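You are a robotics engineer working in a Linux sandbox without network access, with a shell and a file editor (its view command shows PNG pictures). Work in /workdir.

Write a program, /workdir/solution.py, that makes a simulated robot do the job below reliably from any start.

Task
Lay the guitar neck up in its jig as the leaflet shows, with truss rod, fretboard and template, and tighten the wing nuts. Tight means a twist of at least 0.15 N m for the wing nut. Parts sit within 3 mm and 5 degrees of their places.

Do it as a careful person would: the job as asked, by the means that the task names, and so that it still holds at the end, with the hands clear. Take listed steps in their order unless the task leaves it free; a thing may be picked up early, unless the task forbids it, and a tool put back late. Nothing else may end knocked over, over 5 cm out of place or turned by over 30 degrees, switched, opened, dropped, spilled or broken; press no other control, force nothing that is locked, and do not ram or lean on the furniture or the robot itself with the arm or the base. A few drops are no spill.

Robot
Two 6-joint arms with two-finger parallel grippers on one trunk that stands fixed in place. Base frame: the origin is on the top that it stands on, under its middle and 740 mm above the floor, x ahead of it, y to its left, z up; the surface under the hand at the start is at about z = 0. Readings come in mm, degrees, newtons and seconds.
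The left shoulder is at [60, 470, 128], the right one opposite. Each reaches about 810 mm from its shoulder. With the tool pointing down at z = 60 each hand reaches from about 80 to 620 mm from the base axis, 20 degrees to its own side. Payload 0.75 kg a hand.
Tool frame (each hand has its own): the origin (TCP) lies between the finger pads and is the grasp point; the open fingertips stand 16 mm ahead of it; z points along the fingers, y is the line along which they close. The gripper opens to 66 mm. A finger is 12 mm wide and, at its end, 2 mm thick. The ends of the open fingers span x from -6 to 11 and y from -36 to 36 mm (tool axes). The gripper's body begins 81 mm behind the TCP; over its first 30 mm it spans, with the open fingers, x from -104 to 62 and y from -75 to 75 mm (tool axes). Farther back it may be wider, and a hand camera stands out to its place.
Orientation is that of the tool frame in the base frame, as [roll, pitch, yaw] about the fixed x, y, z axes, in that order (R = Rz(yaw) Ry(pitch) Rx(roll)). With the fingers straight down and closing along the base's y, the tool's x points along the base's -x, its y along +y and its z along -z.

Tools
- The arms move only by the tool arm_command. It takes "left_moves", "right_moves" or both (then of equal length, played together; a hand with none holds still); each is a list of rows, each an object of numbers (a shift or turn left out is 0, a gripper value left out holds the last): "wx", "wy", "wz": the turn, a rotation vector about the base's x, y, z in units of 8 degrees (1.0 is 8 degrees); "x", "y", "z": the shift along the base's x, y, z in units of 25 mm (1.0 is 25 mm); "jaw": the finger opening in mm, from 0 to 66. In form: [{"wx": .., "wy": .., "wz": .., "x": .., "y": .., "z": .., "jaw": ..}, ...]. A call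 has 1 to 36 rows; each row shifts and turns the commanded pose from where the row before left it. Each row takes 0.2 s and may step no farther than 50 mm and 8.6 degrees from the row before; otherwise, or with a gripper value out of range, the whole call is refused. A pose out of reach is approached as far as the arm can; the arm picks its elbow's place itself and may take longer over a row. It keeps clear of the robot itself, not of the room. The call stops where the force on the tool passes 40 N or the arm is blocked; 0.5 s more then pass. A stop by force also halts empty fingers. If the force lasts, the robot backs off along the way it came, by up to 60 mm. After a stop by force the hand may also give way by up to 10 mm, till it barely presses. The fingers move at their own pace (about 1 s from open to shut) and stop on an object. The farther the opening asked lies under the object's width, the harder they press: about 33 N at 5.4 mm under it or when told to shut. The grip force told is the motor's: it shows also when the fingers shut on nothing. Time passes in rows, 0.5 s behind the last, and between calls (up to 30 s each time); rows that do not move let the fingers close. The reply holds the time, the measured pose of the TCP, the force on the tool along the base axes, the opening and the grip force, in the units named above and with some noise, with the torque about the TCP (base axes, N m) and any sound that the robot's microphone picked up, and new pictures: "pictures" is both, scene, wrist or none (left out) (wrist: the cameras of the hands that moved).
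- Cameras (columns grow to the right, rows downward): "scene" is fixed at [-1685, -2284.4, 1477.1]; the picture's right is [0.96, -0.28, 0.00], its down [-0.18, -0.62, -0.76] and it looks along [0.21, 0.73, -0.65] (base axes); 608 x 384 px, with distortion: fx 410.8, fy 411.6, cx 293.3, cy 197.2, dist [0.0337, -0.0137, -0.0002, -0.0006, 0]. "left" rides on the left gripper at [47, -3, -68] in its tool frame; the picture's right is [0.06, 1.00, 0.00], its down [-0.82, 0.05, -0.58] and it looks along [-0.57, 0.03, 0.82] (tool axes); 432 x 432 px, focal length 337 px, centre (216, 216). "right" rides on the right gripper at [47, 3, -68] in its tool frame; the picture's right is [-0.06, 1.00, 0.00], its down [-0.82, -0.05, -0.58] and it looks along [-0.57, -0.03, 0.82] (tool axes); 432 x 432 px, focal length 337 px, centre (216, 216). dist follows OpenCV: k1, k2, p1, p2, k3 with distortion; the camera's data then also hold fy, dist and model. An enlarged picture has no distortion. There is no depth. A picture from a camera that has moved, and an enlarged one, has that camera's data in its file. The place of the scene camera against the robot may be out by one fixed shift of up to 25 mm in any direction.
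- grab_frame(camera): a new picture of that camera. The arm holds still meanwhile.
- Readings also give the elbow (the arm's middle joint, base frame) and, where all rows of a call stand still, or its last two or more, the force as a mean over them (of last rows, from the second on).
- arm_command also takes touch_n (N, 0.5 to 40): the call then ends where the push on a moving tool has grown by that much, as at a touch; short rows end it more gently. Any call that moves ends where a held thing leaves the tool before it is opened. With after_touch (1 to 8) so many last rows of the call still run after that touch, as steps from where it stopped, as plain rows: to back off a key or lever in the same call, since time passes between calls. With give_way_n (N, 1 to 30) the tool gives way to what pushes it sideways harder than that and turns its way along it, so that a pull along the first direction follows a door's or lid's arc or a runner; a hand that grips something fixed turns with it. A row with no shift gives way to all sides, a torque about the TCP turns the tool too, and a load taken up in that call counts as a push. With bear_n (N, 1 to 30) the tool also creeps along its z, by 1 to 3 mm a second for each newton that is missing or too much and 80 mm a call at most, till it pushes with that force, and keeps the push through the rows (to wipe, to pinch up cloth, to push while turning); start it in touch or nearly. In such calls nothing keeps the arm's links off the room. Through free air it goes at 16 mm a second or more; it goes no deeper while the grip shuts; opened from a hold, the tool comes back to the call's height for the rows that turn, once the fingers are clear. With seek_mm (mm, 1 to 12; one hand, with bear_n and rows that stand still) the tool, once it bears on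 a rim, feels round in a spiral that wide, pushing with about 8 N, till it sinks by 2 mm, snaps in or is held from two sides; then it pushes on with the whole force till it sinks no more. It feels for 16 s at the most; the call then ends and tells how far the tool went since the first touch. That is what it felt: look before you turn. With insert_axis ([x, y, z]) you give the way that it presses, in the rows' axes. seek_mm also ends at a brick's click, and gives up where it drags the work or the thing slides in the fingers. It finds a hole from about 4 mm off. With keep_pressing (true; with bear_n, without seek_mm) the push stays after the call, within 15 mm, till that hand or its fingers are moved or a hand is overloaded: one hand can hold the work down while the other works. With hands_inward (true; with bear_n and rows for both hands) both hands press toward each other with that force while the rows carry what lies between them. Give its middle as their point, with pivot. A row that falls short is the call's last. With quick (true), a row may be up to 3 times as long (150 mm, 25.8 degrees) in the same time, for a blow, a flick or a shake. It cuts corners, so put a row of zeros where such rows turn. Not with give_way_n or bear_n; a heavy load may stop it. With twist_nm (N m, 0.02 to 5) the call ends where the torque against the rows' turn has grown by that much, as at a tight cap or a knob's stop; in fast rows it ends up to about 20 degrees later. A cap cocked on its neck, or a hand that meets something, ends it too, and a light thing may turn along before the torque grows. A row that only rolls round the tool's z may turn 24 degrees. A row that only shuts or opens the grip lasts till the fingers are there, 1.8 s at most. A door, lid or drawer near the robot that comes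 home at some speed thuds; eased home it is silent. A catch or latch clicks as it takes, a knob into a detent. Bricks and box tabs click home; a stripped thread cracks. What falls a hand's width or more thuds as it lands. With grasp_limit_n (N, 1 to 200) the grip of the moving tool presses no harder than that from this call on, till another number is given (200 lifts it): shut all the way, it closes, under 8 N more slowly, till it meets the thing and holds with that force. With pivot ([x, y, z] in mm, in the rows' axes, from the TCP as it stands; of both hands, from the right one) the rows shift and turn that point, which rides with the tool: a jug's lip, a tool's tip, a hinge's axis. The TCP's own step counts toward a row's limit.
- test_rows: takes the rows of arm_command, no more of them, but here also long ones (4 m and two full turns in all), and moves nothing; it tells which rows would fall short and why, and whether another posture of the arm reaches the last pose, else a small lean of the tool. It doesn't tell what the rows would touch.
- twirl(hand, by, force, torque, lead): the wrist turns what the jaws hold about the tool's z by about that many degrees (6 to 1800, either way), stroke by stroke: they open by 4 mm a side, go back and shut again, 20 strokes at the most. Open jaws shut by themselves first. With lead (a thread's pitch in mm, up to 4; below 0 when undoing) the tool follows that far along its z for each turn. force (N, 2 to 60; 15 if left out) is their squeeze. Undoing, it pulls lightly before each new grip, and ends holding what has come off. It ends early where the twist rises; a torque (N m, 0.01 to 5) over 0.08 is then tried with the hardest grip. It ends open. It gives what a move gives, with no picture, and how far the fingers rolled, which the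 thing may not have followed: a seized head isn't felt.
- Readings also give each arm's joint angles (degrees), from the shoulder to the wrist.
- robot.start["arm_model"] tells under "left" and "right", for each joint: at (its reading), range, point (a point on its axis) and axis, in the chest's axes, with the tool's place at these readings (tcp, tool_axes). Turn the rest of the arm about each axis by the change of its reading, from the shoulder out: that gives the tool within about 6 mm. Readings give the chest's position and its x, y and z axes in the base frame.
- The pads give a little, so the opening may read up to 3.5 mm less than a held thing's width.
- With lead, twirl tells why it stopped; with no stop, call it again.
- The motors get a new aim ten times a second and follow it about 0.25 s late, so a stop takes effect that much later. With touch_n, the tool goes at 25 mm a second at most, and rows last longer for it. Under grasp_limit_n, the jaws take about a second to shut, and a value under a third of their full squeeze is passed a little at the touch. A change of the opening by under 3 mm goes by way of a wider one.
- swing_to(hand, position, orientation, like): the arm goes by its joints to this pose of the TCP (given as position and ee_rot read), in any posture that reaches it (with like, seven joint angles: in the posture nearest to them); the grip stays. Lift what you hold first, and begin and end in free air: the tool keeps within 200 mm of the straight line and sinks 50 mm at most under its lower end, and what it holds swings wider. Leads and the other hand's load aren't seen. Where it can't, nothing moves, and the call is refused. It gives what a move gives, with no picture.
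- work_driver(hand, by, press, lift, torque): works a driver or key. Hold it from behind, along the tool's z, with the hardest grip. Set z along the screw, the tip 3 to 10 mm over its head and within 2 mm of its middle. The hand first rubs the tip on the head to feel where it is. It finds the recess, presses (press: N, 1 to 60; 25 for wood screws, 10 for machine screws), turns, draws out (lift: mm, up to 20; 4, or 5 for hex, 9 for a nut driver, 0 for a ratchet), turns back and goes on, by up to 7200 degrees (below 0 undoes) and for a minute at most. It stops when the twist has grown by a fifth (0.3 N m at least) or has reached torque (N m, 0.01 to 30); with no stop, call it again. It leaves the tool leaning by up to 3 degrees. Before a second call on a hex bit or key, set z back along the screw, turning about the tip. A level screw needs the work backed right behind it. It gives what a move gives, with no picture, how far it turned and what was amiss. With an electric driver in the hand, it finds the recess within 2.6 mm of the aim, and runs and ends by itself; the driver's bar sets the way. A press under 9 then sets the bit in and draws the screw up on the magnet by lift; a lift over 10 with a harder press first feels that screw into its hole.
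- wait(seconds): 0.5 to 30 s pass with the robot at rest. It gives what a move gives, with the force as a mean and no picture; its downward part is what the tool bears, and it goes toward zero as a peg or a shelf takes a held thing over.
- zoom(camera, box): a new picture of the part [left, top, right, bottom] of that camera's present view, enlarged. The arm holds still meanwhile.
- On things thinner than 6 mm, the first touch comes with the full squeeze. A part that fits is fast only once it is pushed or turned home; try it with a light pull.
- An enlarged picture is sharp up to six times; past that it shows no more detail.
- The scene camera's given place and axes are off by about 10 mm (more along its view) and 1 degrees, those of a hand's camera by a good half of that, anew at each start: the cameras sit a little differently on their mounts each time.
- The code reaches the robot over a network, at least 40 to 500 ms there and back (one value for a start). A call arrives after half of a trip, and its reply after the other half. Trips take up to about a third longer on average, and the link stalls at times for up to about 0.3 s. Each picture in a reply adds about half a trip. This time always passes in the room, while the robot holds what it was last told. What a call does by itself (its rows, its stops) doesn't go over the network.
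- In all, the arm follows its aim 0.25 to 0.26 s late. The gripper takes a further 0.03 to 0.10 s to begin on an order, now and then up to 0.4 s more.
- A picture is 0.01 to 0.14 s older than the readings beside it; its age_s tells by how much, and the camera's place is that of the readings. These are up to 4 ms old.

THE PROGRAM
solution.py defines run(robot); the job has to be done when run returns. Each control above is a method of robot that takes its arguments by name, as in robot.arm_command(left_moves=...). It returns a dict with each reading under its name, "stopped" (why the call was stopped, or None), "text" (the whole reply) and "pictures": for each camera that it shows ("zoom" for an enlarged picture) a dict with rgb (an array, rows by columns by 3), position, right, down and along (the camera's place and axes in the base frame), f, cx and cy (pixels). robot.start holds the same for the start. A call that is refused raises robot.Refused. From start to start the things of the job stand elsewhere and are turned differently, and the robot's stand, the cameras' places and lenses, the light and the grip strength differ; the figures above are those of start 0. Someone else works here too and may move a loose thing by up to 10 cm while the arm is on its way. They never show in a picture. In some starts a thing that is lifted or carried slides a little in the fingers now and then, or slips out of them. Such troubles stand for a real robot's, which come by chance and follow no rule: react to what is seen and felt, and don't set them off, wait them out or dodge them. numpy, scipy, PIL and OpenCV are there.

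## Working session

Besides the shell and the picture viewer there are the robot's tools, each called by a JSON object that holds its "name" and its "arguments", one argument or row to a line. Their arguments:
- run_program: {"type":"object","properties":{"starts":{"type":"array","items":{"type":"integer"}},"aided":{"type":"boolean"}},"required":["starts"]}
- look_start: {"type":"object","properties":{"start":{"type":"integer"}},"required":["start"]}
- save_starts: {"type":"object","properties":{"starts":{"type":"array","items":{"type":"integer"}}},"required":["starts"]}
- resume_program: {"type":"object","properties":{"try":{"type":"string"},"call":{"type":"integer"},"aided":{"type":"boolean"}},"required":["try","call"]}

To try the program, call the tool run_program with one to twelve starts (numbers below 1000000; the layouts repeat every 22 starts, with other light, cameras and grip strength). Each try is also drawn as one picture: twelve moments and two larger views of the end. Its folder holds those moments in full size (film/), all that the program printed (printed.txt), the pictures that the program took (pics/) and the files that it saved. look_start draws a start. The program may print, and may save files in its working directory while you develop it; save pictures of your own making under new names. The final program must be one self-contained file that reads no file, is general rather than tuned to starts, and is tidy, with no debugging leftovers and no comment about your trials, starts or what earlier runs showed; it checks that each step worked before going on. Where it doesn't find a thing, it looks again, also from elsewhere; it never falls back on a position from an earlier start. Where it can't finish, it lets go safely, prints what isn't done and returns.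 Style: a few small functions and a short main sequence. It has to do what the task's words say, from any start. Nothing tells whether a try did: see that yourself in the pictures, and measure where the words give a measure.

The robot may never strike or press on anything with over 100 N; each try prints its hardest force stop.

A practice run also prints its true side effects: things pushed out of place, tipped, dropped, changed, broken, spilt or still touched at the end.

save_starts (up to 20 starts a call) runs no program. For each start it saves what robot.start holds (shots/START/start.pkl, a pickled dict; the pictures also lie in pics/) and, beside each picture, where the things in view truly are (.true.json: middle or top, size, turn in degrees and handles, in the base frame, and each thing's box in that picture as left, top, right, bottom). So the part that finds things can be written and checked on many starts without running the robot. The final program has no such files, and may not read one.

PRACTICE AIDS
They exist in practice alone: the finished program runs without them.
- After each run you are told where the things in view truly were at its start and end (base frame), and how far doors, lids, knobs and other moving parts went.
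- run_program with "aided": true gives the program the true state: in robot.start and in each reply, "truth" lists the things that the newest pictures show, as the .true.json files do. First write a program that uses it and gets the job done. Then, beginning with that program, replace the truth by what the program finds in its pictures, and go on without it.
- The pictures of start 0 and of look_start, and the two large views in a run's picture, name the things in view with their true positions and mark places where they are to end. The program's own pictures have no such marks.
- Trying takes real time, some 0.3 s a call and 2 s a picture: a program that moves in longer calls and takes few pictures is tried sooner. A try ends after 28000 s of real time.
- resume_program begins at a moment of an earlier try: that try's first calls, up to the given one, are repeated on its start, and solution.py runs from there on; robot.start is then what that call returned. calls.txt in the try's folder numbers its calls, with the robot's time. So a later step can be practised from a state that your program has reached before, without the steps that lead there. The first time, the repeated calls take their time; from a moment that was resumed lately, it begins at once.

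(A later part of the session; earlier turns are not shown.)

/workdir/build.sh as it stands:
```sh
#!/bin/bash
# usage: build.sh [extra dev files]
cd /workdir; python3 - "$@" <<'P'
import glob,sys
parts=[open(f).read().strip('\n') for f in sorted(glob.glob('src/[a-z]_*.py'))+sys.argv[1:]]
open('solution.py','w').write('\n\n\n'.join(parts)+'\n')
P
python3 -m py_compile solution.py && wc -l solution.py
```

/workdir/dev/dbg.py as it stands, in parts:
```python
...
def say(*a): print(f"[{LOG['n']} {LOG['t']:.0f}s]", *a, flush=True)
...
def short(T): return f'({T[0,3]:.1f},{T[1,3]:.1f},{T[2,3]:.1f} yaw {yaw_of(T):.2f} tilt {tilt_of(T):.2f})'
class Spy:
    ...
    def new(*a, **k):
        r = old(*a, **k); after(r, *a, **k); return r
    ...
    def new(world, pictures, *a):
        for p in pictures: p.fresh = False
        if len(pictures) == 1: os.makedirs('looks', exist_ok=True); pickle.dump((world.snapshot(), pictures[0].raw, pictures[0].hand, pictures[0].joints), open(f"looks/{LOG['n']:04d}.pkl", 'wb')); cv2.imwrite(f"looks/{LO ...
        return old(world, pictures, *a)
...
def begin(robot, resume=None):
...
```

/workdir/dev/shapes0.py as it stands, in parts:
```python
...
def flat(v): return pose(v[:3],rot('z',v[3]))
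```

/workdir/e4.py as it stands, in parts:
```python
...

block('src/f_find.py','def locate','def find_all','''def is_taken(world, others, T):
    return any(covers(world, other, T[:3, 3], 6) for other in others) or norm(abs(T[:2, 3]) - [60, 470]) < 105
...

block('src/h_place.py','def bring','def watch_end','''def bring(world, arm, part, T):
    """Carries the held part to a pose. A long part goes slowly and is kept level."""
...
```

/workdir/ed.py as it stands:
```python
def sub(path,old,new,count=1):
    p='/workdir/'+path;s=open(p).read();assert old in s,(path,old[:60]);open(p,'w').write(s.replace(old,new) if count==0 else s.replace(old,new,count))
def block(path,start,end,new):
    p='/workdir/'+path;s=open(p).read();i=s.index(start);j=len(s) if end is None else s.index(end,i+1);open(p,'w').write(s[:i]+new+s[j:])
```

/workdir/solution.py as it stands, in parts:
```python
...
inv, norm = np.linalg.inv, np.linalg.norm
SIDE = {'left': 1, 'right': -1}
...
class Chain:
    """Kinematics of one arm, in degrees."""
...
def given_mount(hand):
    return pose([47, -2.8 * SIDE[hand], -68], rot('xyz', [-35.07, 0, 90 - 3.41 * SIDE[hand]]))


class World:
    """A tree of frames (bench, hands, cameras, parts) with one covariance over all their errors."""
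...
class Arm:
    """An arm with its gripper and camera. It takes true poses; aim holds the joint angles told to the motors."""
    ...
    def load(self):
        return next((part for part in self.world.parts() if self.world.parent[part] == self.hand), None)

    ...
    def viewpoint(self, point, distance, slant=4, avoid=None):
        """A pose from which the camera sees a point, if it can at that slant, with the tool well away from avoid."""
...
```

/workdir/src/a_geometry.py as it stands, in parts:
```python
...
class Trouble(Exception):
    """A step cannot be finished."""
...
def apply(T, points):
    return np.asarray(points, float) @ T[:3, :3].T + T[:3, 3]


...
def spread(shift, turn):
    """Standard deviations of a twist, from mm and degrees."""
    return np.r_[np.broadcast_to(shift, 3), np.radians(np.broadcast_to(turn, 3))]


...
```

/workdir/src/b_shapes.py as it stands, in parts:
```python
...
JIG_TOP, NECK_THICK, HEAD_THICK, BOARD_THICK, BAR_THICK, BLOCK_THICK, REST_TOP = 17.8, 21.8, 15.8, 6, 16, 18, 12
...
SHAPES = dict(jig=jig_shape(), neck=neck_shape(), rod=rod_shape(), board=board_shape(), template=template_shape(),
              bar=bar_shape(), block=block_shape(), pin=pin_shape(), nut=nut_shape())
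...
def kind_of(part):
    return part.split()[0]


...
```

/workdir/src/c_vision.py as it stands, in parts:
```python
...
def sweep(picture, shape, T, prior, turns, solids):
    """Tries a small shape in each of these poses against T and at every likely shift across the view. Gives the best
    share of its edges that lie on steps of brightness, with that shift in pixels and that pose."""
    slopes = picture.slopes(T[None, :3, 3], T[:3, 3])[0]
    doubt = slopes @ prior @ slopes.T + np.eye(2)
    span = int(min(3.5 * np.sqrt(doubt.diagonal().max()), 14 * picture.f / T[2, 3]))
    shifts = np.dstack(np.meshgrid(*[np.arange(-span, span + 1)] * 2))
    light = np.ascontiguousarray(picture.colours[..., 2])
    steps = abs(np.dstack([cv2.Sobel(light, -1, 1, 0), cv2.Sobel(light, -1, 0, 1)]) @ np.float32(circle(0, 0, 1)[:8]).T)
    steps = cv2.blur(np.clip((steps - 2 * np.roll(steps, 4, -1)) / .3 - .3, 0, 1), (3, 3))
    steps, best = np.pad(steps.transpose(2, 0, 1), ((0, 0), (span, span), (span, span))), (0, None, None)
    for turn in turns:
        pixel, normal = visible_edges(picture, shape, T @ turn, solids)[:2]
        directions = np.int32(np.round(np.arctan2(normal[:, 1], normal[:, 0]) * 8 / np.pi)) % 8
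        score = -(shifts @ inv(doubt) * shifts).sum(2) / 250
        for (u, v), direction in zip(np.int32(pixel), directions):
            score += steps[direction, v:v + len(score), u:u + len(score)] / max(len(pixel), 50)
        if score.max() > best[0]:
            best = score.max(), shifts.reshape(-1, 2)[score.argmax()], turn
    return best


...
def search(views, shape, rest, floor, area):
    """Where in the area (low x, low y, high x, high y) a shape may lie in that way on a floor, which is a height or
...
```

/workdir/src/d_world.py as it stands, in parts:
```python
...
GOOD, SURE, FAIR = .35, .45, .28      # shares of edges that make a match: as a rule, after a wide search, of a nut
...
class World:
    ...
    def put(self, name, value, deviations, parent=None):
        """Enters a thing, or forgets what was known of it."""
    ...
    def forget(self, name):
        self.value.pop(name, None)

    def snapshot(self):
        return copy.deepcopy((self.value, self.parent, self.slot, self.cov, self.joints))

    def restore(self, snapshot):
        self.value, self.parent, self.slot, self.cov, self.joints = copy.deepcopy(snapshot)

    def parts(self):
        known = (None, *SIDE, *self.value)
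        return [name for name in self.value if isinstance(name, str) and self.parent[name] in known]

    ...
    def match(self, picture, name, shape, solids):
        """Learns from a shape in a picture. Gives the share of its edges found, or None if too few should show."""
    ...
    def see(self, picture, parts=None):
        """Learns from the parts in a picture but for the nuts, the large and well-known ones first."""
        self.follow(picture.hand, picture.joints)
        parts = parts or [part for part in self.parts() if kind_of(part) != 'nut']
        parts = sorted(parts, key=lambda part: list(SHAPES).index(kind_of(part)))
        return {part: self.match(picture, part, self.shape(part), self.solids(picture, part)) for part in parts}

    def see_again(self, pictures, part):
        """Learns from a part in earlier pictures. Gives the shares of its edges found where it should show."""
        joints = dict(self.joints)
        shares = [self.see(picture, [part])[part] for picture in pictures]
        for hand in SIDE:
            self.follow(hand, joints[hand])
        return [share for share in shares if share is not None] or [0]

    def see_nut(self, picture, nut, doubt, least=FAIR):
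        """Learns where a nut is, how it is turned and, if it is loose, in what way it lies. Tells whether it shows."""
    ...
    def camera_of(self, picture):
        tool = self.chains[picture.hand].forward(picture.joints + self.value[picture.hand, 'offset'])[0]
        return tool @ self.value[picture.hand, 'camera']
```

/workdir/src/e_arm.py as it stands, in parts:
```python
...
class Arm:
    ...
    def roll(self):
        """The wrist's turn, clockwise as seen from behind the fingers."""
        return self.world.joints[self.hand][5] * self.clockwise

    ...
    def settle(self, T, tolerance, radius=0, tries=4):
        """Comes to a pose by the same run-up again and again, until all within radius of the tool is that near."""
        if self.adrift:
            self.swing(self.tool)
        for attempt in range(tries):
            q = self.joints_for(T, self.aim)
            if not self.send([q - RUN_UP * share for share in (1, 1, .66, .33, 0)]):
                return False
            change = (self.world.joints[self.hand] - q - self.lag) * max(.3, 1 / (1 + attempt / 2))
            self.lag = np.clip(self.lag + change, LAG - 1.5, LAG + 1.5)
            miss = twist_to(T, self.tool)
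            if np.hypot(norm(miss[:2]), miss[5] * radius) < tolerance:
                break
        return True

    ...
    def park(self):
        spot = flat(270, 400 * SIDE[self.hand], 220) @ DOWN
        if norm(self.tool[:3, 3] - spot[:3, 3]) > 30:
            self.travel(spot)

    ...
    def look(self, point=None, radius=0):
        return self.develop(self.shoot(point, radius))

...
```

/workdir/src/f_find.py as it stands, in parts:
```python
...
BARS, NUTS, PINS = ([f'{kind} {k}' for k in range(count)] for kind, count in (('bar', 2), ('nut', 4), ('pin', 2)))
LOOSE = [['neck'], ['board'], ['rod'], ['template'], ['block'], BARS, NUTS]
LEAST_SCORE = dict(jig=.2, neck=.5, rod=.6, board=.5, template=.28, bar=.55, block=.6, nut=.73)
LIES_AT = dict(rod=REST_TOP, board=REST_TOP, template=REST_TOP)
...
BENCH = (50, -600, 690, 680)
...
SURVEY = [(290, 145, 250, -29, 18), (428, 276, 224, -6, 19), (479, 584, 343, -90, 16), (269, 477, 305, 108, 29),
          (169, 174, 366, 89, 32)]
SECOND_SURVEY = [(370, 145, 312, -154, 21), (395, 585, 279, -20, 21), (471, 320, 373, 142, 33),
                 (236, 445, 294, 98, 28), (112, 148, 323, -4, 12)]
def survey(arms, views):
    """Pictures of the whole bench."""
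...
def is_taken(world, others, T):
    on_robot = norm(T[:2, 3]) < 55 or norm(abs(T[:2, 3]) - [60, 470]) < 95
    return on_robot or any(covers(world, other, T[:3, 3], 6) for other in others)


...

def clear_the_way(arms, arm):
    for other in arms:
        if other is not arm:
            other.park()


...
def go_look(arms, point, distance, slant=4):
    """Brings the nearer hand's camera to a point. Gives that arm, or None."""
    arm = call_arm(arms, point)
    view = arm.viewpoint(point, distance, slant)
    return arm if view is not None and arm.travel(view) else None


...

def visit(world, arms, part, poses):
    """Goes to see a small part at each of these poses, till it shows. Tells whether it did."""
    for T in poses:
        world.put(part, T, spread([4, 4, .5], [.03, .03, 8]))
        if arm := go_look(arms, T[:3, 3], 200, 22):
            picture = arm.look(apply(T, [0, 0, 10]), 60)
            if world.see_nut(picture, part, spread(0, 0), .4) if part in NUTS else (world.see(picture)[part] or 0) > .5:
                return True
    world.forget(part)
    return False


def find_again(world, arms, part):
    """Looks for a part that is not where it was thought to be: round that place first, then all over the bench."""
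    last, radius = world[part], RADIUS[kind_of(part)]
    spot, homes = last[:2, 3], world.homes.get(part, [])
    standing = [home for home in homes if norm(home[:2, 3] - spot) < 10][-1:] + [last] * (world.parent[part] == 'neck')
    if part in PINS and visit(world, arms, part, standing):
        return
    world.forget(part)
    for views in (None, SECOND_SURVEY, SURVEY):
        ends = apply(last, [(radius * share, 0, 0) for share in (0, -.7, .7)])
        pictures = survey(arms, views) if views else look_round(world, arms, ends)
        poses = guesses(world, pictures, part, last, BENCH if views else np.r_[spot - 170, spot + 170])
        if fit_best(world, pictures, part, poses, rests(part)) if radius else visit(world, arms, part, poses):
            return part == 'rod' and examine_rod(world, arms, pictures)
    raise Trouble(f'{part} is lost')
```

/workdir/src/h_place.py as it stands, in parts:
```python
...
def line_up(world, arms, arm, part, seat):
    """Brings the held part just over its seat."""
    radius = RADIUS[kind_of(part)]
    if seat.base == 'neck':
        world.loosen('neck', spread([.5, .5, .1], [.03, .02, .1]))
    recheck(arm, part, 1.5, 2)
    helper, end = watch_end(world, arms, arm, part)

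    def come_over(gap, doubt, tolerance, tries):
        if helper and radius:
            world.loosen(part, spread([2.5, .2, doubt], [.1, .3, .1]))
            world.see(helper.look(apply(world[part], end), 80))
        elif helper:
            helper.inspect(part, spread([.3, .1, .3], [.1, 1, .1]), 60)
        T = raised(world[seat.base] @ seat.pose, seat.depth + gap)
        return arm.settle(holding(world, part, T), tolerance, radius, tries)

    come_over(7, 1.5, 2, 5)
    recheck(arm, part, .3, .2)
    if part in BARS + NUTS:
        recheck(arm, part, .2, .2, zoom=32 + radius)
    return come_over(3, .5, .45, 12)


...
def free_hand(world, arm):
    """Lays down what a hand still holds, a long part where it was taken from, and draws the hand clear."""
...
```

```bash
cd /workdir && cat src/i_nuts* src/j_main*; cat dev/dbg.py dev/x4.py; cat rep.sh sh.sh
```

```text
# ---------------------------------------------------------------- screwing the nuts down

CLAMP_HEIGHT = JIG_TOP + NECK_THICK + BOARD_THICK
NUT_DOWN, THREAD_TOP, PITCH = CLAMP_HEIGHT + BAR_THICK, STUD_TOP - 6.5, 1
STROKE_END = 155            # the wrist's roll at which each stroke ends
SNUG, TIGHT = .2, .3        # N m


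def rolled(arm, aim, roll):
    return np.r_[aim[:5], roll * arm.clockwise]


def nut_grip(world, nut):
    """The tool's pose on the hub of a nut that sits on its stud, with the fingertips well clear of the bar."""
    height = world.value[nut][2, 3]
    return raised(world[nut], max(2.5, NUT_DOWN + 5 - height)) @ DOWN @ flat(0, 0, -FINGER_TIP)


def turn_nut(world, arm, nut, torque, step=24):
    """Shuts the fingers and turns the nut clockwise, pressing it on while it is high. Tells whether the twist rose."""
    start, press = arm.roll, 3 * (world.value[nut][2, 3] > THREAD_TOP - 1.5)
    end = rolled(arm, arm.nudged(press), STROKE_END)
    aims = np.linspace(arm.aim, end, 2 + int((STROKE_END - start) / step))
    if press:
        aims[1:, :5] = end[:5]
    arm.send(aims[:36], jaw=0, quick=True, twist_nm=torque)
    angle = arm.roll - start
    world.value[nut] = world.value[nut] @ flat(0, 0, -angle / 360 * PITCH, -angle)
    return 'torque' in (arm.stopped or '')


def wind_back(world, arm, nut):
    """Opens the fingers, turns the wrist back clear of the wings and comes down round the hub again."""
    if arm.adrift:
        arm.set_jaw(54)
        arm.lift(20)
    q = arm.joints_for(nut_grip(world, nut), arm.aim)
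    q = rolled(arm, q, (q[5] * arm.clockwise + 160) % 180 - 160)
    arm.send([arm.aim, rolled(arm, q - RUN_UP, arm.roll), q - RUN_UP], jaw=54, quick=True)
    tool = nut_grip(world, nut)
    arm.settle(min((tool, tool @ flat(0, 0, 0, 180)), key=lambda T: abs(yaw_of(inv(arm.tool) @ T))), 1.5, tries=3)


def sits_on_stud(world, arm, nut):
    """Looks how high a nut sits on its stud and how it is turned, if need be from higher up and from other sides."""
    if arm.opening < 50:
        arm.set_jaw(54)
    for look, roll in enumerate(arm.roll - np.copysign([0, 60, 120], arm.roll)):
        if look:
            over = arm.joints_for(raised(nut_grip(world, nut), 30), arm.aim)
            arm.glide([rolled(arm, over, arm.roll), rolled(arm, over, roll)], step=12)
        if arm.inspect(nut, spread([.1, .1, 2], [.05, .05, 1]), zoom=50):
            return True
    return False


def screw_down(world, arm, nut, gap):
    """Turns a nut stroke by stroke till it should be gap over the bar. Tells whether the twist rose before that."""
    while world.value[nut][2, 3] > NUT_DOWN + gap:
        wind_back(world, arm, nut)
        if turn_nut(world, arm, nut, SNUG):
            return True
        if not arm.holds:
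            break
    return False


def start_nut(world, arms, nut, seat):
    """Puts a nut on its stud and runs it down till it nearly touches the bar, by the count of its turns unless a look
    belies that. Gives the arm that did it."""
    way, seat = pick_for(world, arms, nut, seat)
    lower_into(world, arms, way, nut, seat)
    arm, yaw = way.arm, yaw_of(inv(world['jig'] @ seat.pose) @ world[nut])
    world.put(nut, seat.pose @ flat(0, 0, 0, yaw), spread([.2, .2, .5], [.3, .3, 2]), 'jig')
    if arm.holds:
        turn_nut(world, arm, nut, SNUG)
    else:
        expect(sits_on_stud(world, arm, nut), 'slips from the fingers')
    for _ in range(5):
        screw_down(world, arm, nut, 1.5)
        counted = world.value[nut][2, 3]
        expect(sits_on_stud(world, arm, nut), 'falls off its stud')
        if abs(world.value[nut][2, 3] - counted) < 3:
            world.value[nut][2, 3] = counted
        if world.value[nut][2, 3] < NUT_DOWN + 2:
            break
    let_go(world, arm)
    return arm


def tighten(world, arms, arm, nut):
    """Tightens a nut. Tells whether it lies on the bar and a slow turn from a fresh grip has met the twist."""
    clear_the_way(arms, arm)
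    arm.hold, tight = HOLDS['nut'][0], False
    arm.travel(min((raised(nut_grip(world, nut), 30) @ flat(0, 0, 0, spin) for spin in (0, 180)), key=arm.strain))
    for _ in range(5):
        if sits_on_stud(world, arm, nut) and screw_down(world, arm, nut, -3) and sits_on_stud(world, arm, nut):
            wind_back(world, arm, nut)
            resists = turn_nut(world, arm, nut, TIGHT, step=2) and arm.holds
            if tight := resists and sits_on_stud(world, arm, nut) and world.value[nut][2, 3] < NUT_DOWN + 3:
                break
    let_go(world, arm)
    return tight
# ---------------------------------------------------------------- the job

ANY_WAY = range(0, 360, 30)
NECK_SEAT = Seat('jig', flat(NECK_X, 0, JIG_TOP), 10)
ROD_SEAT = Seat('neck', flat(-94.2, 0, NECK_THICK - 9.8), 9.8, fall=5.8, near=3.2)
PIN_SEATS = [Seat('neck', flat(x, y, NECK_THICK - 10.5), 10.5, ANY_WAY) for x, y in PIN_HOLES]
BOARD_SEAT = Seat('neck', flat(BOARD_X, 0, NECK_THICK), 16, near=5)
TEMPLATE_SEAT = Seat('neck', flat(TEMPLATE_X, 0, HEAD_THICK), 10, near=4, blind=True)
BAR_SEATS = [Seat('jig', flat(x, 0, CLAMP_HEIGHT), STUD_TOP - CLAMP_HEIGHT, [0, 180]) for x, _ in STUDS[::2]]
NUT_SEATS = [Seat('jig', flat(x, y, THREAD_TOP), STUD_TOP - THREAD_TOP, ANY_WAY, near=4) for x, y in STUDS]


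def in_turn(world, arms, parts, seats):
    """Pairs each seat with the nearest of the like parts that are left, if can be one that a single arm can bring."""
    parts = list(parts)
    for seat in seats:
        place = world[seat.base] @ seat.pose
        targets = [place @ flat(0, 0, 0, spin) for spin in seat.spins]
        parts.sort(key=lambda part: (plan(world, arms, part, targets, part in NUTS) is None,
                                     norm(world[part][:2, 3] - place[:2, 3])))
        yield parts.pop(0), seat


def fit_each(world, arms, pairs):
    for part, seat in pairs:
        persist(fit_in, world, arms, part, seat)


def fit_nuts(world, arms):
    """Runs all four nuts down before it tightens any, the highest first, so that the bars stay level."""
    started = {nut: persist(start_nut, world, arms, nut, seat) for nut, seat in in_turn(world, arms, NUTS, NUT_SEATS)}
    order = sorted(started, key=lambda nut: -world.value[nut][2, 3])
    if loose := [nut for nut in order if not tighten(world, arms, started[nut], nut)]:
        raise Trouble(f'not tight: {", ".join(loose)}')


STEPS = {
    'finding the parts': find_all,
    'neck': lambda world, arms: persist(fit_in, world, arms, 'neck', NECK_SEAT),
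    'truss rod': lambda world, arms: persist(fit_rod, world, arms, 'rod', ROD_SEAT),
    'pins': lambda world, arms: fit_each(world, arms, zip(PINS, PIN_SEATS)),
    'fretboard': lambda world, arms: persist(fit_in, world, arms, 'board', BOARD_SEAT),
    'template': lambda world, arms: persist(fit_in, world, arms, 'template', TEMPLATE_SEAT),
    'clamp bars': lambda world, arms: fit_each(world, arms, in_turn(world, arms, BARS, BAR_SEATS)),
    'wing nuts': fit_nuts}


def run(robot):
    chains = {hand: Chain(robot.start, hand) for hand in SIDE}
    world = World(chains, {hand: chains[hand].home for hand in SIDE})
    arms, left_to_do = [Arm(robot, world, hand) for hand in SIDE], list(STEPS)
    try:
        for name, step in STEPS.items():
            step(world, arms)
            left_to_do.remove(name)
    except (Trouble, robot.Refused) as trouble:
        print(f'Stopped: {trouble}. Not done: {", ".join(left_to_do)}.')
    for arm in arms:
        free_hand(world, arm)
        arm.park()
# ================================================================ development only
import pickle, time, traceback, os, sys
np.set_printoptions(precision=2, suppress=True, linewidth=200)
cv2.setNumThreads(1)
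LOG = dict(n=0, t=0, pics=0)
def say(*a): print(f"[{LOG['n']} {LOG['t']:.0f}s]", *a, flush=True)
def deg(d): return np.r_[d[:3], np.degrees(d[3:])]
def short(T): return f'({T[0,3]:.1f},{T[1,3]:.1f},{T[2,3]:.1f} yaw {yaw_of(T):.2f} tilt {tilt_of(T):.2f})'
class Spy:
    def __init__(s, robot): s.robot, s.start, s.Refused = robot, robot.start, robot.Refused; s.last = robot.start
    def __getattr__(s, name):
        def call(**k):
            try: r = getattr(s.robot, name)(**k)
            except s.robot.Refused as e: LOG['n'] += 1; say('REFUSED', name, str(e)[:200]); raise
            LOG['n'] += 1; LOG['t'] = r.get('time', LOG['t'])
            if 'left_position' in r: s.last = r
            if r.get('truth'): LOG['truth'] = r['truth']
            extra = [l for l in r.get('text', '').split('\n') if l and not l.startswith(('time', 'left_', 'right_', 'left joints', 'right joints', 'chest', 'truth', 'stops so far'))] if name not in ('grab_frame', 'zoom', 'test_rows') else []
            if r.get('stopped') or extra: say('NOTE', name, r.get('stopped'), ' / '.join(extra)[:300])
            return r
        return call
def overlay(w, pic, z=1., text=''):
    im = cv2.resize(pic.rgb, None, fx=z, fy=z, interpolation=cv2.INTER_CUBIC)
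    for n in w.parts() + [pic.hand]:
        sh = pic.fingers if n in SIDE else SHAPES[kind_of(n)]
        px, nm, sl, col, dk = visible_edges(pic, sh, w.relative(n, (pic.hand, 'camera'))[0], [] if n in SIDE else w.solids(pic, n))
        if not len(px): continue
        m, o, _ = find_edges(pic, px, nm, col, dk, 3); ok = ((m > .15) & (abs(o) < 1.5)).any(1)
        for u, g in zip(px, ok): cv2.circle(im, tuple(np.int32(u * z * 8 - 4)), 6, (0, 255, 0) if g else (255, 0, 255), -1, cv2.LINE_AA, 3)
    im = np.ascontiguousarray(im[::-1, ::-1]); cv2.putText(im, text, (3, 12), 0, .42, (255, 255, 0), 1); return im
def wrap(owner, name, after):
    old = owner[name] if isinstance(owner, dict) else getattr(owner, name)
    def new(*a, **k):
        r = old(*a, **k); after(r, *a, **k); return r
    if isinstance(owner, dict): owner[name] = new
    else: setattr(owner, name, new)
def _develop(p, arm, data): p.rgb = data['rgb']; p.raw = (data, arm.opening, arm.bench); p.fresh = True
wrap(Arm, 'develop', _develop)
NAMES = dict(neck='routed neck', rod='truss rod', board='drilled', template='peghead', bar='clamp bar', block='pin block', pin='locating', nut='wing nut')
def true_of(arm, part):
    c = arm.world[part][:3, 3]; ts = [t for t in LOG.get('truth') or [] if t['name'].startswith(NAMES[kind_of(part)])]
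    if not ts: return ''
    t = min(ts, key=lambda t: norm(np.array(t['centre']) - c)); return f"TRUE {part} {t['centre']} yaw {t['yaw']} tilt {t['tilt']} z {t['foot_top_z']} est {short(arm.world[part])}"
def _see(w, picture, parts=None):
    if not getattr(picture, 'fresh', False): return _old_see(w, picture, parts)
    snap = w.snapshot(); r = _old_see(w, picture, parts); tag = f"{LOG['n']:04d}"
    os.makedirs('looks', exist_ok=True)
    if parts is None: pickle.dump((snap, picture.raw, picture.hand, picture.joints), open(f"looks/{tag}.pkl", 'wb'))
    cv2.imwrite(f"looks/{tag}.jpg", overlay(w, picture, 1.25, f"{LOG['n']} {picture.hand}")[..., ::-1])
    held = [f'{n} in hand moved {deg(twist_to(w.value[n], snap[0][n]))}' for n in w.parts() if w.parent[n] in SIDE]
    say('look' if parts is None else 'relook', picture.hand, ' '.join(f'{n}:{v:.2f}' for n, v in r.items() if v is not None), *held)
    return r
_old_see = World.see; World.see = _see
def _unfresh(old):
    def new(world, pictures, *a):
        for p in pictures: p.fresh = False
        if len(pictures) == 1: os.makedirs('looks', exist_ok=True); pickle.dump((world.snapshot(), pictures[0].raw, pictures[0].hand, pictures[0].joints), open(f"looks/{LOG['n']:04d}.pkl", 'wb')); cv2.imwrite(f"looks/{LOG['n']:04d}.jpg", pictures[0].rgb[::-1, ::-1, ::-1])
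        return old(world, pictures, *a)
    return new
locate = _unfresh(locate)
wrap(Arm, 'inspect', lambda r, arm, part, *a, **k: LOG.get('truth') and say('   ', true_of(arm, part)))
TRIES = []
wrap(Arm, 'send', lambda r, arm, *a, **k: TRIES.append(arm.tool))
_old_settle = Arm.settle
def _settle(arm, T, tolerance, radius=0, tries=4):
    TRIES.clear(); r = _old_settle(arm, T, tolerance, radius, tries)
    say('settle', arm.hand, deg(twist_to(T, arm.tool)), 'lag', arm.lag)
    if tolerance < .5: say('TRIES', arm.load, ' '.join('%.1f,%.1f,%.1f' % (*twist_to(T, X)[:2], twist_to(T, X)[5] * radius) for X in TRIES))
    return r
Arm.settle = _settle
def state(arm):
    l = arm.robot.last; h = arm.hand
    return f"tool {arm.tool[:3,3]} give {deg(twist_to(arm.chain.forward(arm.world.joints[h] - arm.lag)[0], arm.chain.forward(arm.aim)[0]))} F {l[h+'_wrist_force']} M {l[h+'_moment']} w {arm.opening}"
wrap(Arm, 'lower', lambda r, arm, d, **k: say(f'lower {d:.1f}', state(arm)))
wrap(Arm, 'set_jaw', lambda r, arm, o: say(f'jaw {o}', state(arm)))
G = globals()
wrap(Arm, 'seek', lambda r, arm, *a: say('SOUGHT', state(arm)))
wrap(G, 'close_in', lambda r, w, way, part: say('close in', r, deg(twist_to(inv(way.arm.tool) @ w[part], inv(way.leaning)))))
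wrap(G, 'search', lambda r, *a: say('search', ' '.join(f'{s:.2f}:{T[0,3]:.0f},{T[1,3]:.0f},{yaw_of(T):.0f}' for s, T in r[:6])))
wrap(G, 'survey', lambda r, *a: pickle.dump([(p.raw, p.hand, p.joints) for p in r] + [a[0][0].robot.start], open(f"survey_{LOG['n']}.pkl", 'wb')))
wrap(G, 'locate', lambda r, w, p, parts, *a: say('locate', *[f'{n} {short(w[n])}' for n in parts if n not in r], 'MISSING' * bool(r), *r))
wrap(G, 'plan', lambda r, w, arms, part, *a, **k: say('plan', part, short(w[part]), r and (r.arm.hand, r.hold.width, short(r.leaning @ DOWN), short(r.target))))
wrap(G, 'take', lambda r, w, arms, way, part: say('TAKEN', part))
wrap(G, 'insert', lambda r, w, arm, part, seat, feel: say('INSERT', part, r, deg(twist_to(w.relative(part, seat.base)[0], seat.pose))))
wrap(Arm, 'lift', lambda r, arm, d, **k: say(f'lift {d:.1f}', state(arm)))
_assume = World.assume
def assume(w, name, to, T, dev):
    if to not in SIDE: say('found at', name, deg(twist_to(w.relative(name, to)[0], T)))
    _assume(w, name, to, T, dev)
World.assume = assume
wrap(G, 'is_seated', lambda r, w, arm, part, seat: say('SEATED', part, r, deg(twist_to(w.value[part], seat.pose))))
wrap(G, 'fit_in', lambda r, w, arms, part, seat: checkpoint(w, arms, part))
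wrap(G, 'fit_rod', lambda r, w, arms, part, seat: checkpoint(w, arms, part))
wrap(G, 'rub', lambda r, w, arms, part: say('RUBBED'))
wrap(G, 'put_down', lambda r, w, arm, part, place: say('SET DOWN', part, short(w[part]), 'wanted', short(place)))
wrap(STEPS, 'finding the parts', lambda r, w, arms: checkpoint(w, arms, 'survey'))
wrap(G, 'find_again', lambda r, w, arms, part: say('FOUND AGAIN', part, short(w[part]), true_of(arms[0], part)))
wrap(G, 'guesses', lambda r, w, p, part, *a: say('guesses', part, *[short(T) for T in r[:5]]))
wrap(G, 'visit', lambda r, w, arms, part, poses: say('VISIT', part, r))
wrap(G, 'fit_best', lambda r, w, p, part, poses, ways: say('FIT BEST', part, r, [round(tilt_of(T)) for T in ways]))
def _mishap(s, *a): Exception.__init__(s, *a); say('MISHAP', type(s).__name__, *a, 'in', ' < '.join(f.name for f in traceback.extract_stack()[-2::-1] if f.name not in ('new', 'expect', '<lambda>'))[:110])
Mishap.__init__ = _mishap
def _quiet(old):
    def new(world, pictures, part):
        for p in pictures: p.fresh = False
        return old(world, pictures, part)
    return new
World.see_again = _quiet(World.see_again)
def rstate(arm): return state(arm) + f' roll {arm.roll:.1f}'
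wrap(G, 'sweep', lambda r, *a: say('sweep', f'{r[0]:.2f}', r[1], r[2] is not None and short(r[2])))
wrap(G, 'turn_nut', lambda r, w, arm, nut, torque, **k: say('TURN', nut, torque, r, f'z {w.value[nut][2,3] - NUT_DOWN:.1f}', rstate(arm)))
wrap(G, 'sits_on_stud', lambda r, w, arm, nut: say('ON STUD', nut, r, f'z {w.value[nut][2,3] - NUT_DOWN:.1f}', true_of(arm, BARS[int(np.argmin([norm(w[b][:3,3] - w[nut][:3,3]) for b in BARS]))]) if LOG.get('truth') else ''))
wrap(G, 'start_nut', lambda r, w, arms, nut, seat: checkpoint(w, arms, 'started ' + nut))
wrap(G, 'tighten', lambda r, w, arms, arm, nut: checkpoint(w, arms, f'TIGHT {nut} {r}'))
wrap(G, 'preview', lambda r, w, arms, seat: say('neck at', deg(twist_to(w.value['neck'], NECK_SEAT.pose))))
def _see_nut(r, w, picture, nut, doubt, *a):
    c = apply(w.relative(nut, (picture.hand, 'camera'))[0], (0, 0, 10)); u = picture.project(c); z = 400 / (60 * picture.f / c[2])
    im = cv2.warpAffine(picture.rgb, np.array([[z, 0, 200 - z * (u[0] - .5) - .5], [0, z, 200 - z * (u[1] - .5) - .5]]), (400, 400), flags=cv2.INTER_CUBIC)
    for v in visible_edges(picture, SHAPES['nut'], w.relative(nut, (picture.hand, 'camera'))[0], w.solids(picture, nut))[0]: cv2.circle(im, tuple(np.int32(((v - u) * z + 199.5) * 8)), 8, (0, 255, 0) if r else (255, 0, 255), -1, cv2.LINE_AA, 3)
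    im = np.ascontiguousarray(im[::-1, ::-1]); cv2.putText(im, f"{LOG['n']} {nut}", (3, 12), 0, .42, (255, 255, 0), 1)
    os.makedirs('nuts', exist_ok=True); cv2.imwrite(f"nuts/{LOG['n']:04d}.jpg", im[..., ::-1]); say('   nut', r, w.parent[nut], short(w.value[nut] if w.parent[nut] not in SIDE else DOWN @ w.value[nut]))
wrap(World, 'see_nut', _see_nut)
def checkpoint(world, arms, tag):
    pickle.dump((world.snapshot(), arms[0].robot.start, [{k: v for k, v in a.__dict__.items() if k not in ('robot', 'world', 'chain', 'hold')} for a in arms], dict(LOG), arms[0].world.homes), open(f"cp_{LOG['n']}.pkl", 'wb'))
    say('CHECKPOINT', tag, f'cpu {time.process_time():.0f}')
def begin(robot, resume=None):
    robot = Spy(robot)
    if resume: snap, robot.start, states, log, homes = pickle.load(open(resume, 'rb')); LOG.update(log)
    pickle.dump([robot.start], open('start.pkl', 'wb'))
    chains = {hand: Chain(robot.start, hand) for hand in SIDE}
    world = World(chains, {hand: chains[hand].home for hand in SIDE}); arms = [Arm(robot, world, hand) for hand in SIDE]
    if resume:
        world.restore(snap); world.homes = {k: v if isinstance(v, list) else [v] for k, v in homes.items()}
        for a, s in zip(arms, states): a.__dict__.update(s)
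    return world, arms
def run(robot):
    world, arms = begin(robot)
    try:
        for name, step in STEPS.items(): step(world, arms)
        say('ALL DONE')
    except Exception: traceback.print_exc()
    for arm in arms: free_hand(world, arm); arm.park()
    print('.' * 2400)
#!/bin/bash
# rep.sh NNN : short report of a batch
for d in /workdir/runs/$1_start*; do echo "== $(basename $d)"; grep -hE "MISHAP|FOUND|SET DOWN|RUBBED|VISIT .* False|FIT BEST .* False|REFUSED|INSERT .* False|SEATED .* False|Error|Trouble|ALL DONE|ON STUD .* False|TIGHT .* False" $d/printed.txt | sed 's/ < fit_in.*//; s/ < start_nut.*//; s/ < persist.*//; s/ est (.*//; s/ wanted.*//' | cut -c1-150; done
sh () 
{ 
    awk -v a=$2 -v b=$3 '{n=substr($1,2)+0} /^\[/ && n>=a && n<=b' runs/$1/printed.txt | cut -c1-${4:-190}
}
```

```bash
cd /workdir && cat ed.py && ls runs/032_start57* && ls runs/032_start57/ | head -30 && cat dev/fake.py && grep -n "FAIR\|least" src/*.py | cut -c1-160
```

```text
def sub(path,old,new,count=1):
    p='/workdir/'+path;s=open(p).read();assert old in s,(path,old[:60]);open(p,'w').write(s.replace(old,new) if count==0 else s.replace(old,new,count))
def block(path,start,end,new):
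    p='/workdir/'+path;s=open(p).read();i=s.index(start);j=len(s) if end is None else s.index(end,i+1);open(p,'w').write(s[:i]+new+s[j:])
calls.txt
cp_139.pkl
cp_200.pkl
cp_22.pkl
cp_231.pkl
cp_262.pkl
cp_294.pkl
cp_323.pkl
cp_362.pkl
cp_430.pkl
cp_485.pkl
cp_596.pkl
cp_76.pkl
film
film.png
looks
nuts
pics
printed.txt
solution.py
start.pkl
survey_22.pkl
survey_650.pkl
survey_697.pkl
survey_743.pkl
calls.txt
cp_139.pkl
cp_200.pkl
cp_22.pkl
cp_231.pkl
cp_262.pkl
cp_294.pkl
cp_323.pkl
cp_362.pkl
cp_430.pkl
cp_485.pkl
cp_596.pkl
cp_76.pkl
film
film.png
looks
nuts
pics
printed.txt
solution.py
start.pkl
survey_22.pkl
survey_650.pkl
survey_697.pkl
survey_743.pkl
# dry run against a crude stand-in robot, only to catch coding errors before a real try
import runpy,pickle,sys,os,numpy as np
os.makedirs('/tmp/fake',exist_ok=True);os.chdir('/tmp/fake')
S=runpy.run_path('/workdir/solution.py');G=S['run'].__globals__;globals().update({k:v for k,v in G.items() if not k.startswith('__')})
class Refused(Exception): pass
class Fake:
    Refused=Refused
    def __init__(s):
        s.start=pickle.load(open('/workdir/shots/0/start.pkl','rb'));s.ch={h:Chain(s.start,h) for h in SIDE};s.q={h:s.ch[h].home.copy() for h in SIDE};s.w={h:66 for h in SIDE};s.t=0;s.width=6
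    def reply(s):
        r=dict(stopped=None,text='',time=s.t,pictures={})
        for h in SIDE:
            T=s.ch[h].forward(s.q[h])[0];r.update({h+'_position':T[:3,3],h+'_ee_rot':Rotation.from_matrix(T[:3,:3]).as_euler('xyz',degrees=True),h+'_joint angles':np.insert(s.q[h],2,0),h+'_width':s.w[h],h+'_wrist_force':[0,0,0],h+'_moment':[0,0,0]})
        return r
    def arm_command(s,**k):
        for h in SIDE:
            rows=k.get(h+'_moves',[]);assert len(rows)<=36
            for r in rows:
                d=np.array([r.get(a,0) for a in('x','y','z','wx','wy','wz')])*np.r_[[25]*3,[np.radians(8)]*3];m=3 if k.get('quick') else 1
                assert norm(d[:3])<50*m and np.degrees(norm(d[3:]))<8.6*m,d
                s.q[h],miss=s.ch[h].inverse(moved(s.ch[h].forward(s.q[h])[0],d),s.q[h]);s.t+=.2
                if miss>1 or abs(s.q[h][5])>175: print('FAKE miss',miss,s.q[h])
                if 'jaw' in r: s.w[h]=max(r['jaw'],s.width);s.t+=.5
        s.t+=.8;r=s.reply()
        if 'twist_nm' in k:
            s.n=getattr(s,'n',0)+1
            if s.n>41 and (s.n%2 or k['twist_nm']>.25): r['stopped']='the torque grew'
        return r
    def test_rows(s,**k): assert len(list(k.values())[0])<=36;return dict(text='ok')
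    def twirl(s,**k): return s.reply()
    def swing_to(s,hand,position,orientation,like): s.q[hand]=np.array(like)[JOINTS];s.t+=2;return s.reply()
    def grab_frame(s,camera,key=None):
        C=s.ch[camera].forward(s.q[camera])[0]@given_mount(camera);p=dict(s.start['pictures'][camera]);p.update(position=C[:3,3],right=C[:3,0],down=C[:3,1],along=C[:3,2]);s.t+=1;return dict(pictures={key or camera:p},text='')
    def zoom(s,camera,box): assert min(box)>=0 and max(box)<=432;return s.grab_frame(camera,'zoom')
R=Fake()
L={'0':dict(jig=(368,165,-90),neck=(237,136,-89),board=(536,351,-90),rod=(473,351,-90),template=(486,-149,-90),block=(378,-266,-69),bar0=(626,-204,58),bar1=(515,47,-86),nut0=(348,555,33),nut1=(402,608,105),nut2=(190,330,0),nut3=(75,620,40)),
'1':dict(jig=(368,-35,-90),neck=(145,-12,89),board=(536,150,-90),rod=(473,150,-90),template=(560,-380,-69),block=(233,-484,-100),bar0=(658,-300,155),bar1=(260,-146,178),nut0=(608,231,64),nut1=(185,500,105),nut2=(301,410,0),nut3=(75,620,40))}[sys.argv[1]]
def locate(w,p,parts,*a,**k):
    for part in parts:
        if part not in w.parts(): x,y,a=L[part.replace(' ','')];w.put(part,flat(x,y,LIES_AT.get(part,0),a),spread(1,1))
    return []
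G['locate']=locate;World.see_nut=lambda *a:True;World.see=lambda s,p,parts=None:{n:1. for n in s.parts()};World.match=lambda *a:1.;G['overlay']=lambda *a:np.zeros((4,4,3),np.uint8)
_t=G['take']
def take(w,a,way,part): R.width=way.hold.width;return _t(w,a,way,part)
G['take']=take
if len(sys.argv)>2: G['which']=lambda r:int(sys.argv[2])
S['run'](R)
src/c_vision.py:188:    that agree, taken in the direction where it is least; None if too little of the shape should show."""
src/d_world.py:5:GOOD, SURE, FAIR = .35, .45, .28      # shares of edges that make a match: as a rule, after a wide search, of a nut
src/d_world.py:159:    def see_nut(self, picture, nut, doubt, least=FAIR):
src/d_world.py:172:        if score < least + .15 and not self.parent[nut]:
src/d_world.py:174:            if other[0] > max(score + .05, FAIR + .1):
src/d_world.py:176:        if score > least:
src/d_world.py:181:        return score > least
src/e_arm.py:11:FREE_VIEW = 22                                        # degrees from the tool's z at which the fingers hide least
src/g_take.py:77:    best, least, others = None, np.inf, world.edges(part)
src/g_take.py:79:        if cost >= least:
src/g_take.py:82:        for target in targets if cost < least else []:
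src/g_take.py:86:            if total < least and (total := total + crowding(way, tool, others, False)) < least:
src/g_take.py:87:                best, least = way._replace(target=target), total
```

```bash
cd /workdir && cp -r src src_bak_032 && python3 - <<'P'
from ed import *
sub('src/c_vision.py','np.roll(steps, 4, -1)) / .3 - .3, 0, 1)','np.roll(steps, 4, -1)) / .15 - .3, 0, 1)')
sub('src/d_world.py','GOOD, SURE, FAIR = .35, .45, .28 ','GOOD, SURE, FAIR = .35, .45, .33 ')
sub('src/d_world.py','if score < least + .15 and not','if score < SURE + .15 and not')
sub('src/d_world.py','max(score + .05, FAIR + .1)','max(score + .05, SURE)')
sub('src/e_arm.py','''        """Comes to a pose by the same run-up again and again, until all within radius of the tool is that near."""''','''        """Comes to a pose by the same run-up again and again, until all within radius of the tool is about that near."""''')
sub('src/e_arm.py','miss[5] * radius) < tolerance:','miss[5] * radius) < tolerance * (1 + (attempt / 9) ** 2):')
sub('src/h_place.py','come_over(3, .5, .45, 12)','come_over(3, .5, .45, 16)')
block('src/f_find.py','def locate(','def clear_the_way(','')
block('src/f_find.py','def visit(','def find_again(','''def visit(world, arms, part, poses):
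    """Goes to see a small part, from high up, at each of these poses till it shows. Tells whether it did."""
    for T in poses:
        world.put(part, T, spread([5, 5, .5], [.03, .03, 8]))
        if arm := go_look(arms, T[:3, 3], 400, 22):
            picture = arm.look(apply(T, [0, 0, 10]), 65)
            if world.see_nut(picture, part, np.zeros(6), SURE) if part in NUTS else (world.see(picture)[part] or 0) > .5:
                return True
    world.forget(part)
    return False


def confirm(world, arms, pictures, part, T):
    """Enters a part at about that pose if its edges bear that out; those of a nut take an enlarged picture."""
    if part in NUTS:
        return visit(world, arms, part, [T])
    before, (shift, turn) = world.snapshot(), (20, 3) if part == 'jig' else (6, 4)
    world.put(part, T, spread([shift, shift, .1], [.03, .03, turn]))
    if not (shows := max(world.see_again(pictures, part)) > SURE):
        world.restore(before)
    return shows


def locate(world, arms, pictures, parts):
    """Searches the pictures for like parts that lie on the bench, and enters them. Gives those still missing."""
    kind, missing = kind_of(parts[0]), list(parts)
    views = [(picture, world.camera_of(picture)) for picture in pictures]
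    for score, T in search(views, SHAPES[kind], np.eye(4), LIES_AT.get(kind, 0), BENCH):
        if missing and score > LEAST_SCORE[kind] and not is_taken(world, world.parts(), T):
            if confirm(world, arms, pictures, missing[0], T):
                missing.pop(0)
    return missing


def find_all(world, arms):
    wanted = [['jig'], *LOOSE]
    for views in (SURVEY, SECOND_SURVEY, SURVEY):
        pictures = survey(arms, views)
        for picture in pictures[::3]:
            world.match(picture, picture.hand, picture.fingers, [])
        wanted = [missing for parts in wanted if (missing := locate(world, arms, pictures, parts))]
        if not wanted:
            break
    else:
        raise Trouble(f'not found: {", ".join(sum(wanted, []))}')
    for pin, y in zip(PINS, (22, -22)):
        world.put(pin, flat(0, y, BLOCK_THICK / 2), spread(.3, .5), 'block')


''')
sub('src/f_find.py','nut=.73)','nut=.6)')
sub('dev/dbg.py','''    def new(world, pictures, *a):
        for p in pictures: p.fresh = False
        if len''','''    def new(world, arms, pictures, *a):
        for p in pictures: p.fresh = False
        if len''')
sub('dev/dbg.py','return old(world, pictures, *a)\n    return new\nlocate','return old(world, arms, pictures, *a)\n    return new\nlocate')
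sub('dev/dbg.py',"lambda r, w, p, parts, *a: say('locate'","lambda r, w, arms, p, parts, *a: say('locate'")
sub('dev/fake.py','def locate(w,p,parts','def locate(w,arms,p,parts')
P
awk 'length>120{print FILENAME": "FNR}' src/*.py; ./build.sh && export OMP_NUM_THREADS=1 && python3 dev/fake.py 0 && python3 dev/fake.py 1; sed -n 1,200p runs/032_start57/printed.txt | grep -n "search\|locate" | head -20
```

```text
src/e_arm.py: 212
src/f_find.py: 133
1978 solution.py
1:[22 30s] search 0.42:358,188,-92 0.41:379,156,-93 0.35:379,188,-88 0.32:386,352,88 0.26:368,-44,87 0.25:400,191,-84
2:[22 30s] locate jig (364.1,162.1,-0.0 yaw -90.03 tilt 0.01) 
3:[22 30s] search 0.92:172,6,-78 0.73:180,-22,-78 0.71:169,26,-78 0.65:186,-50,-78 0.63:166,48,-78 0.58:158,72,-78
4:[22 30s] locate neck (174.8,2.4,-0.0 yaw -78.73 tilt 0.00) 
5:[22 30s] search 0.79:536,338,-91 0.53:536,394,-91 0.51:533,282,-91 0.46:533,230,-91 0.44:533,310,-91 0.43:536,370,-91
6:[22 30s] locate board (533.7,340.1,12.0 yaw -91.20 tilt 0.01) 
7:[22 30s] search 0.89:470,338,-92 0.77:470,275,89 0.70:470,314,-92 0.69:470,359,89 0.65:470,380,89 0.63:470,401,91
8:[22 30s] locate rod (470.6,341.4,12.0 yaw -91.13 tilt 0.00) 
9:[22 30s] search 0.75:516,-194,-100 0.34:129,238,-74 0.34:141,168,104 0.34:148,137,104 0.33:138,187,104 0.33:182,-55,-78
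10:[22 30s] locate template (514.5,-192.6,12.0 yaw -101.12 tilt 0.00) 
11:[22 30s] search 1.00:356,-224,91 0.82:548,-535,-9 0.77:548,-559,-13 0.68:407,-141,-174 0.67:319,-143,-178 0.65:215,-600,173
12:[22 30s] locate block (357.9,-224.3,-0.0 yaw 90.40 tilt 0.00) 
13:[22 30s] search 0.93:503,72,95 0.93:505,-53,-91 0.65:479,70,95 0.65:527,75,-83 0.65:482,-53,-91 0.63:529,-55,87
14:[22 30s] locate bar 0 (505.7,70.4,-0.0 yaw 95.72 tilt 0.00) bar 1 (506.5,-51.7,-0.0 yaw -93.61 tilt 0.00) 
15:[22 30s] search 0.98:200,518,104 0.97:340,628,104 0.96:388,620,-54 0.95:654,-456,-130 0.94:92,602,-144 0.78:142,328,-40
16:[22 30s] locate nut 0 (200.0,517.5,0.0 yaw 104.46 tilt 0.00) nut 1 (339.5,628.5,0.0 yaw 104.46 tilt 0.00) nut 2 (387.5,619.5,0.0 yaw -53.57 tilt 0.00) nut 3 (654.5,-456.0,0.0 yaw -130.18 tilt 0.00) 
84:[98 140s] search 0.92:475,337,-90 0.76:475,312,-90 0.73:475,263,91 0.72:475,358,89 0.69:475,288,-90 0.69:475,382,89
85:[98 140s] search 0.97:471,340,-90 0.82:471,274,89 0.74:471,316,89 0.72:471,396,91 0.72:471,361,89 0.58:471,249,-90
86:[98 140s] search 0.92:468,337,-90 0.82:468,281,89 0.69:468,393,91 0.65:468,312,-90 0.63:468,358,-90 0.61:468,253,89
87:[98 140s] search 0.79:464,288,89 0.61:464,253,89 0.58:464,340,89 0.57:464,309,91 0.53:464,228,89 0.51:464,361,89
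```

```bash
cd /workdir && cat > dev/t3.py <<'P'
import runpy,pickle,numpy as np
S=runpy.run_path('/workdir/solution.py');globals().update({k:v for k,v in S['run'].__globals__.items() if not k.startswith('__')})
class R: start=pickle.load(open('/workdir/shots/0/start.pkl','rb'))
chains={h:Chain(R.start,h) for h in SIDE};w=World(chains,{h:chains[h].home for h in SIDE});arms=[Arm(R,w,h) for h in SIDE]
for y in range(680,-1,-60):
    row=''
    for x in range(50,700,60):
        p=np.array([x,y,0.]);T=arms[0].viewpoint(p,400,22)
        if T is None: row+='    --    '
        else:
            C=T@given_mount('left');v=p-C[:3,3];row+=' %3.0f/%2.0f/%2.0f'%(T[2,3],np.degrees(np.arccos(-v[2]/norm(v))),(T[1,3]-y)/10)
    print(y,row)
P
sleep 5; OMP_NUM_THREADS=1 python3 dev/t3.py
```

```text
680  312/16/-7 312/16/-7 303/22/-9 303/22/-8 303/22/-7 303/22/-6 303/22/-5 303/22/-4 303/22/-4 290/28/-5 290/28/-4
620  185/58/-23 312/16/-1 318/10/-1 312/16/-4 303/22/-5 303/22/-4 303/22/-4 303/22/-3 303/22/-3 303/22/-3 290/28/-3
560  256/40/-11 235/46/-19 235/46/-21 318/10/ 0 303/22/-3 303/22/-3 303/22/-2 303/22/-2 303/22/-2 303/22/-1 290/28/-2
500     --        --     235/46/15 303/22/ 8 312/16/-1 303/22/-1 303/22/-1 303/22/-0 303/22/-0 303/22/-0 290/28/-0
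440     --        --     235/46/21 303/22/10 312/16/ 1 303/22/ 1 303/22/ 1 303/22/ 1 303/22/ 1 303/22/ 1 290/28/ 1
380  256/40/ 7 235/46/18 235/46/21 318/10/ 3 303/22/ 4 303/22/ 3 303/22/ 3 303/22/ 2 303/22/ 2 303/22/ 2 290/28/ 2
320  185/58/22 312/16/ 5 318/10/ 4 312/16/ 5 303/22/ 6 303/22/ 5 303/22/ 4 303/22/ 4 303/22/ 3 303/22/ 3 290/28/ 4
260  312/16/ 7 312/16/ 7 303/22/ 9 303/22/ 8 303/22/ 7 303/22/ 6 303/22/ 6 303/22/ 5 303/22/ 4 290/28/ 5 290/28/ 5
200  303/22/10 303/22/10 303/22/10 303/22/ 9 303/22/ 8 303/22/ 7 303/22/ 7 303/22/ 6 303/22/ 5 290/28/ 6 275/34/ 7
140  303/22/10 303/22/10 303/22/10 303/22/ 9 303/22/ 9 303/22/ 8 303/22/ 7 303/22/ 7 290/28/ 8 290/28/ 7 275/34/ 8
80  303/22/10 303/22/10 303/22/10 303/22/10 303/22/ 9 303/22/ 8 303/22/ 8 303/22/ 7 290/28/ 9 275/34/10 256/40/11
20  290/28/13 290/28/13 303/22/10 303/22/10 303/22/ 9 303/22/ 9 290/28/11 290/28/10 275/34/12 275/34/11 256/40/12
```

```bash
cd /workdir && python3 - <<'P'
from ed import *
sub('src/e_arm.py','''again and again, until all within radius of the tool is about that near."""''','''again and again, till all within radius of the tool is about that near."""''')
sub('src/f_find.py','''            if world.see_nut(picture, part, np.zeros(6), SURE) if part in NUTS else (world.see(picture)[part] or 0) > .5:''','''            if world.see_nut(picture, part, np.zeros(6), SURE) if part in NUTS else world.see_again([picture], part)[0] > .5:''')
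sub('src/f_find.py','''            if world.see_nut(picture, part, np.zeros(6), SURE) if part in NUTS else world.see_again([picture], part)[0] > .5:
                return True''','''            if (world.see(picture)[part] or 0) > .5 if part in PINS else world.see_nut(picture, part, np.zeros(6), SURE):
                return True''')
sub('src/f_find.py','''            if (world.see(picture)[part] or 0) > .5 if part in PINS else world.see_nut(picture, part, np.zeros(6), SURE):''','''            if world.see_nut(picture, part, [0] * 6, SURE) if part in NUTS else (world.see(picture)[part] or 0) > .5:''')
P
awk 'length>120{print FILENAME": "FNR}' src/*.py
cat > dev/x9.py <<'P'
def run(robot):
    world, arms = begin(robot)
    try:
        find_all(world, arms)
        for n in NUTS: say('NUT', n, short(world[n]))
        say('ALL DONE')
    except Exception: traceback.print_exc()
    for arm in arms: free_hand(world, arm); arm.park()
    print('.' * 2400)
P
./build.sh dev/dbg.py dev/x9.py
```

```text
2126 solution.py
```

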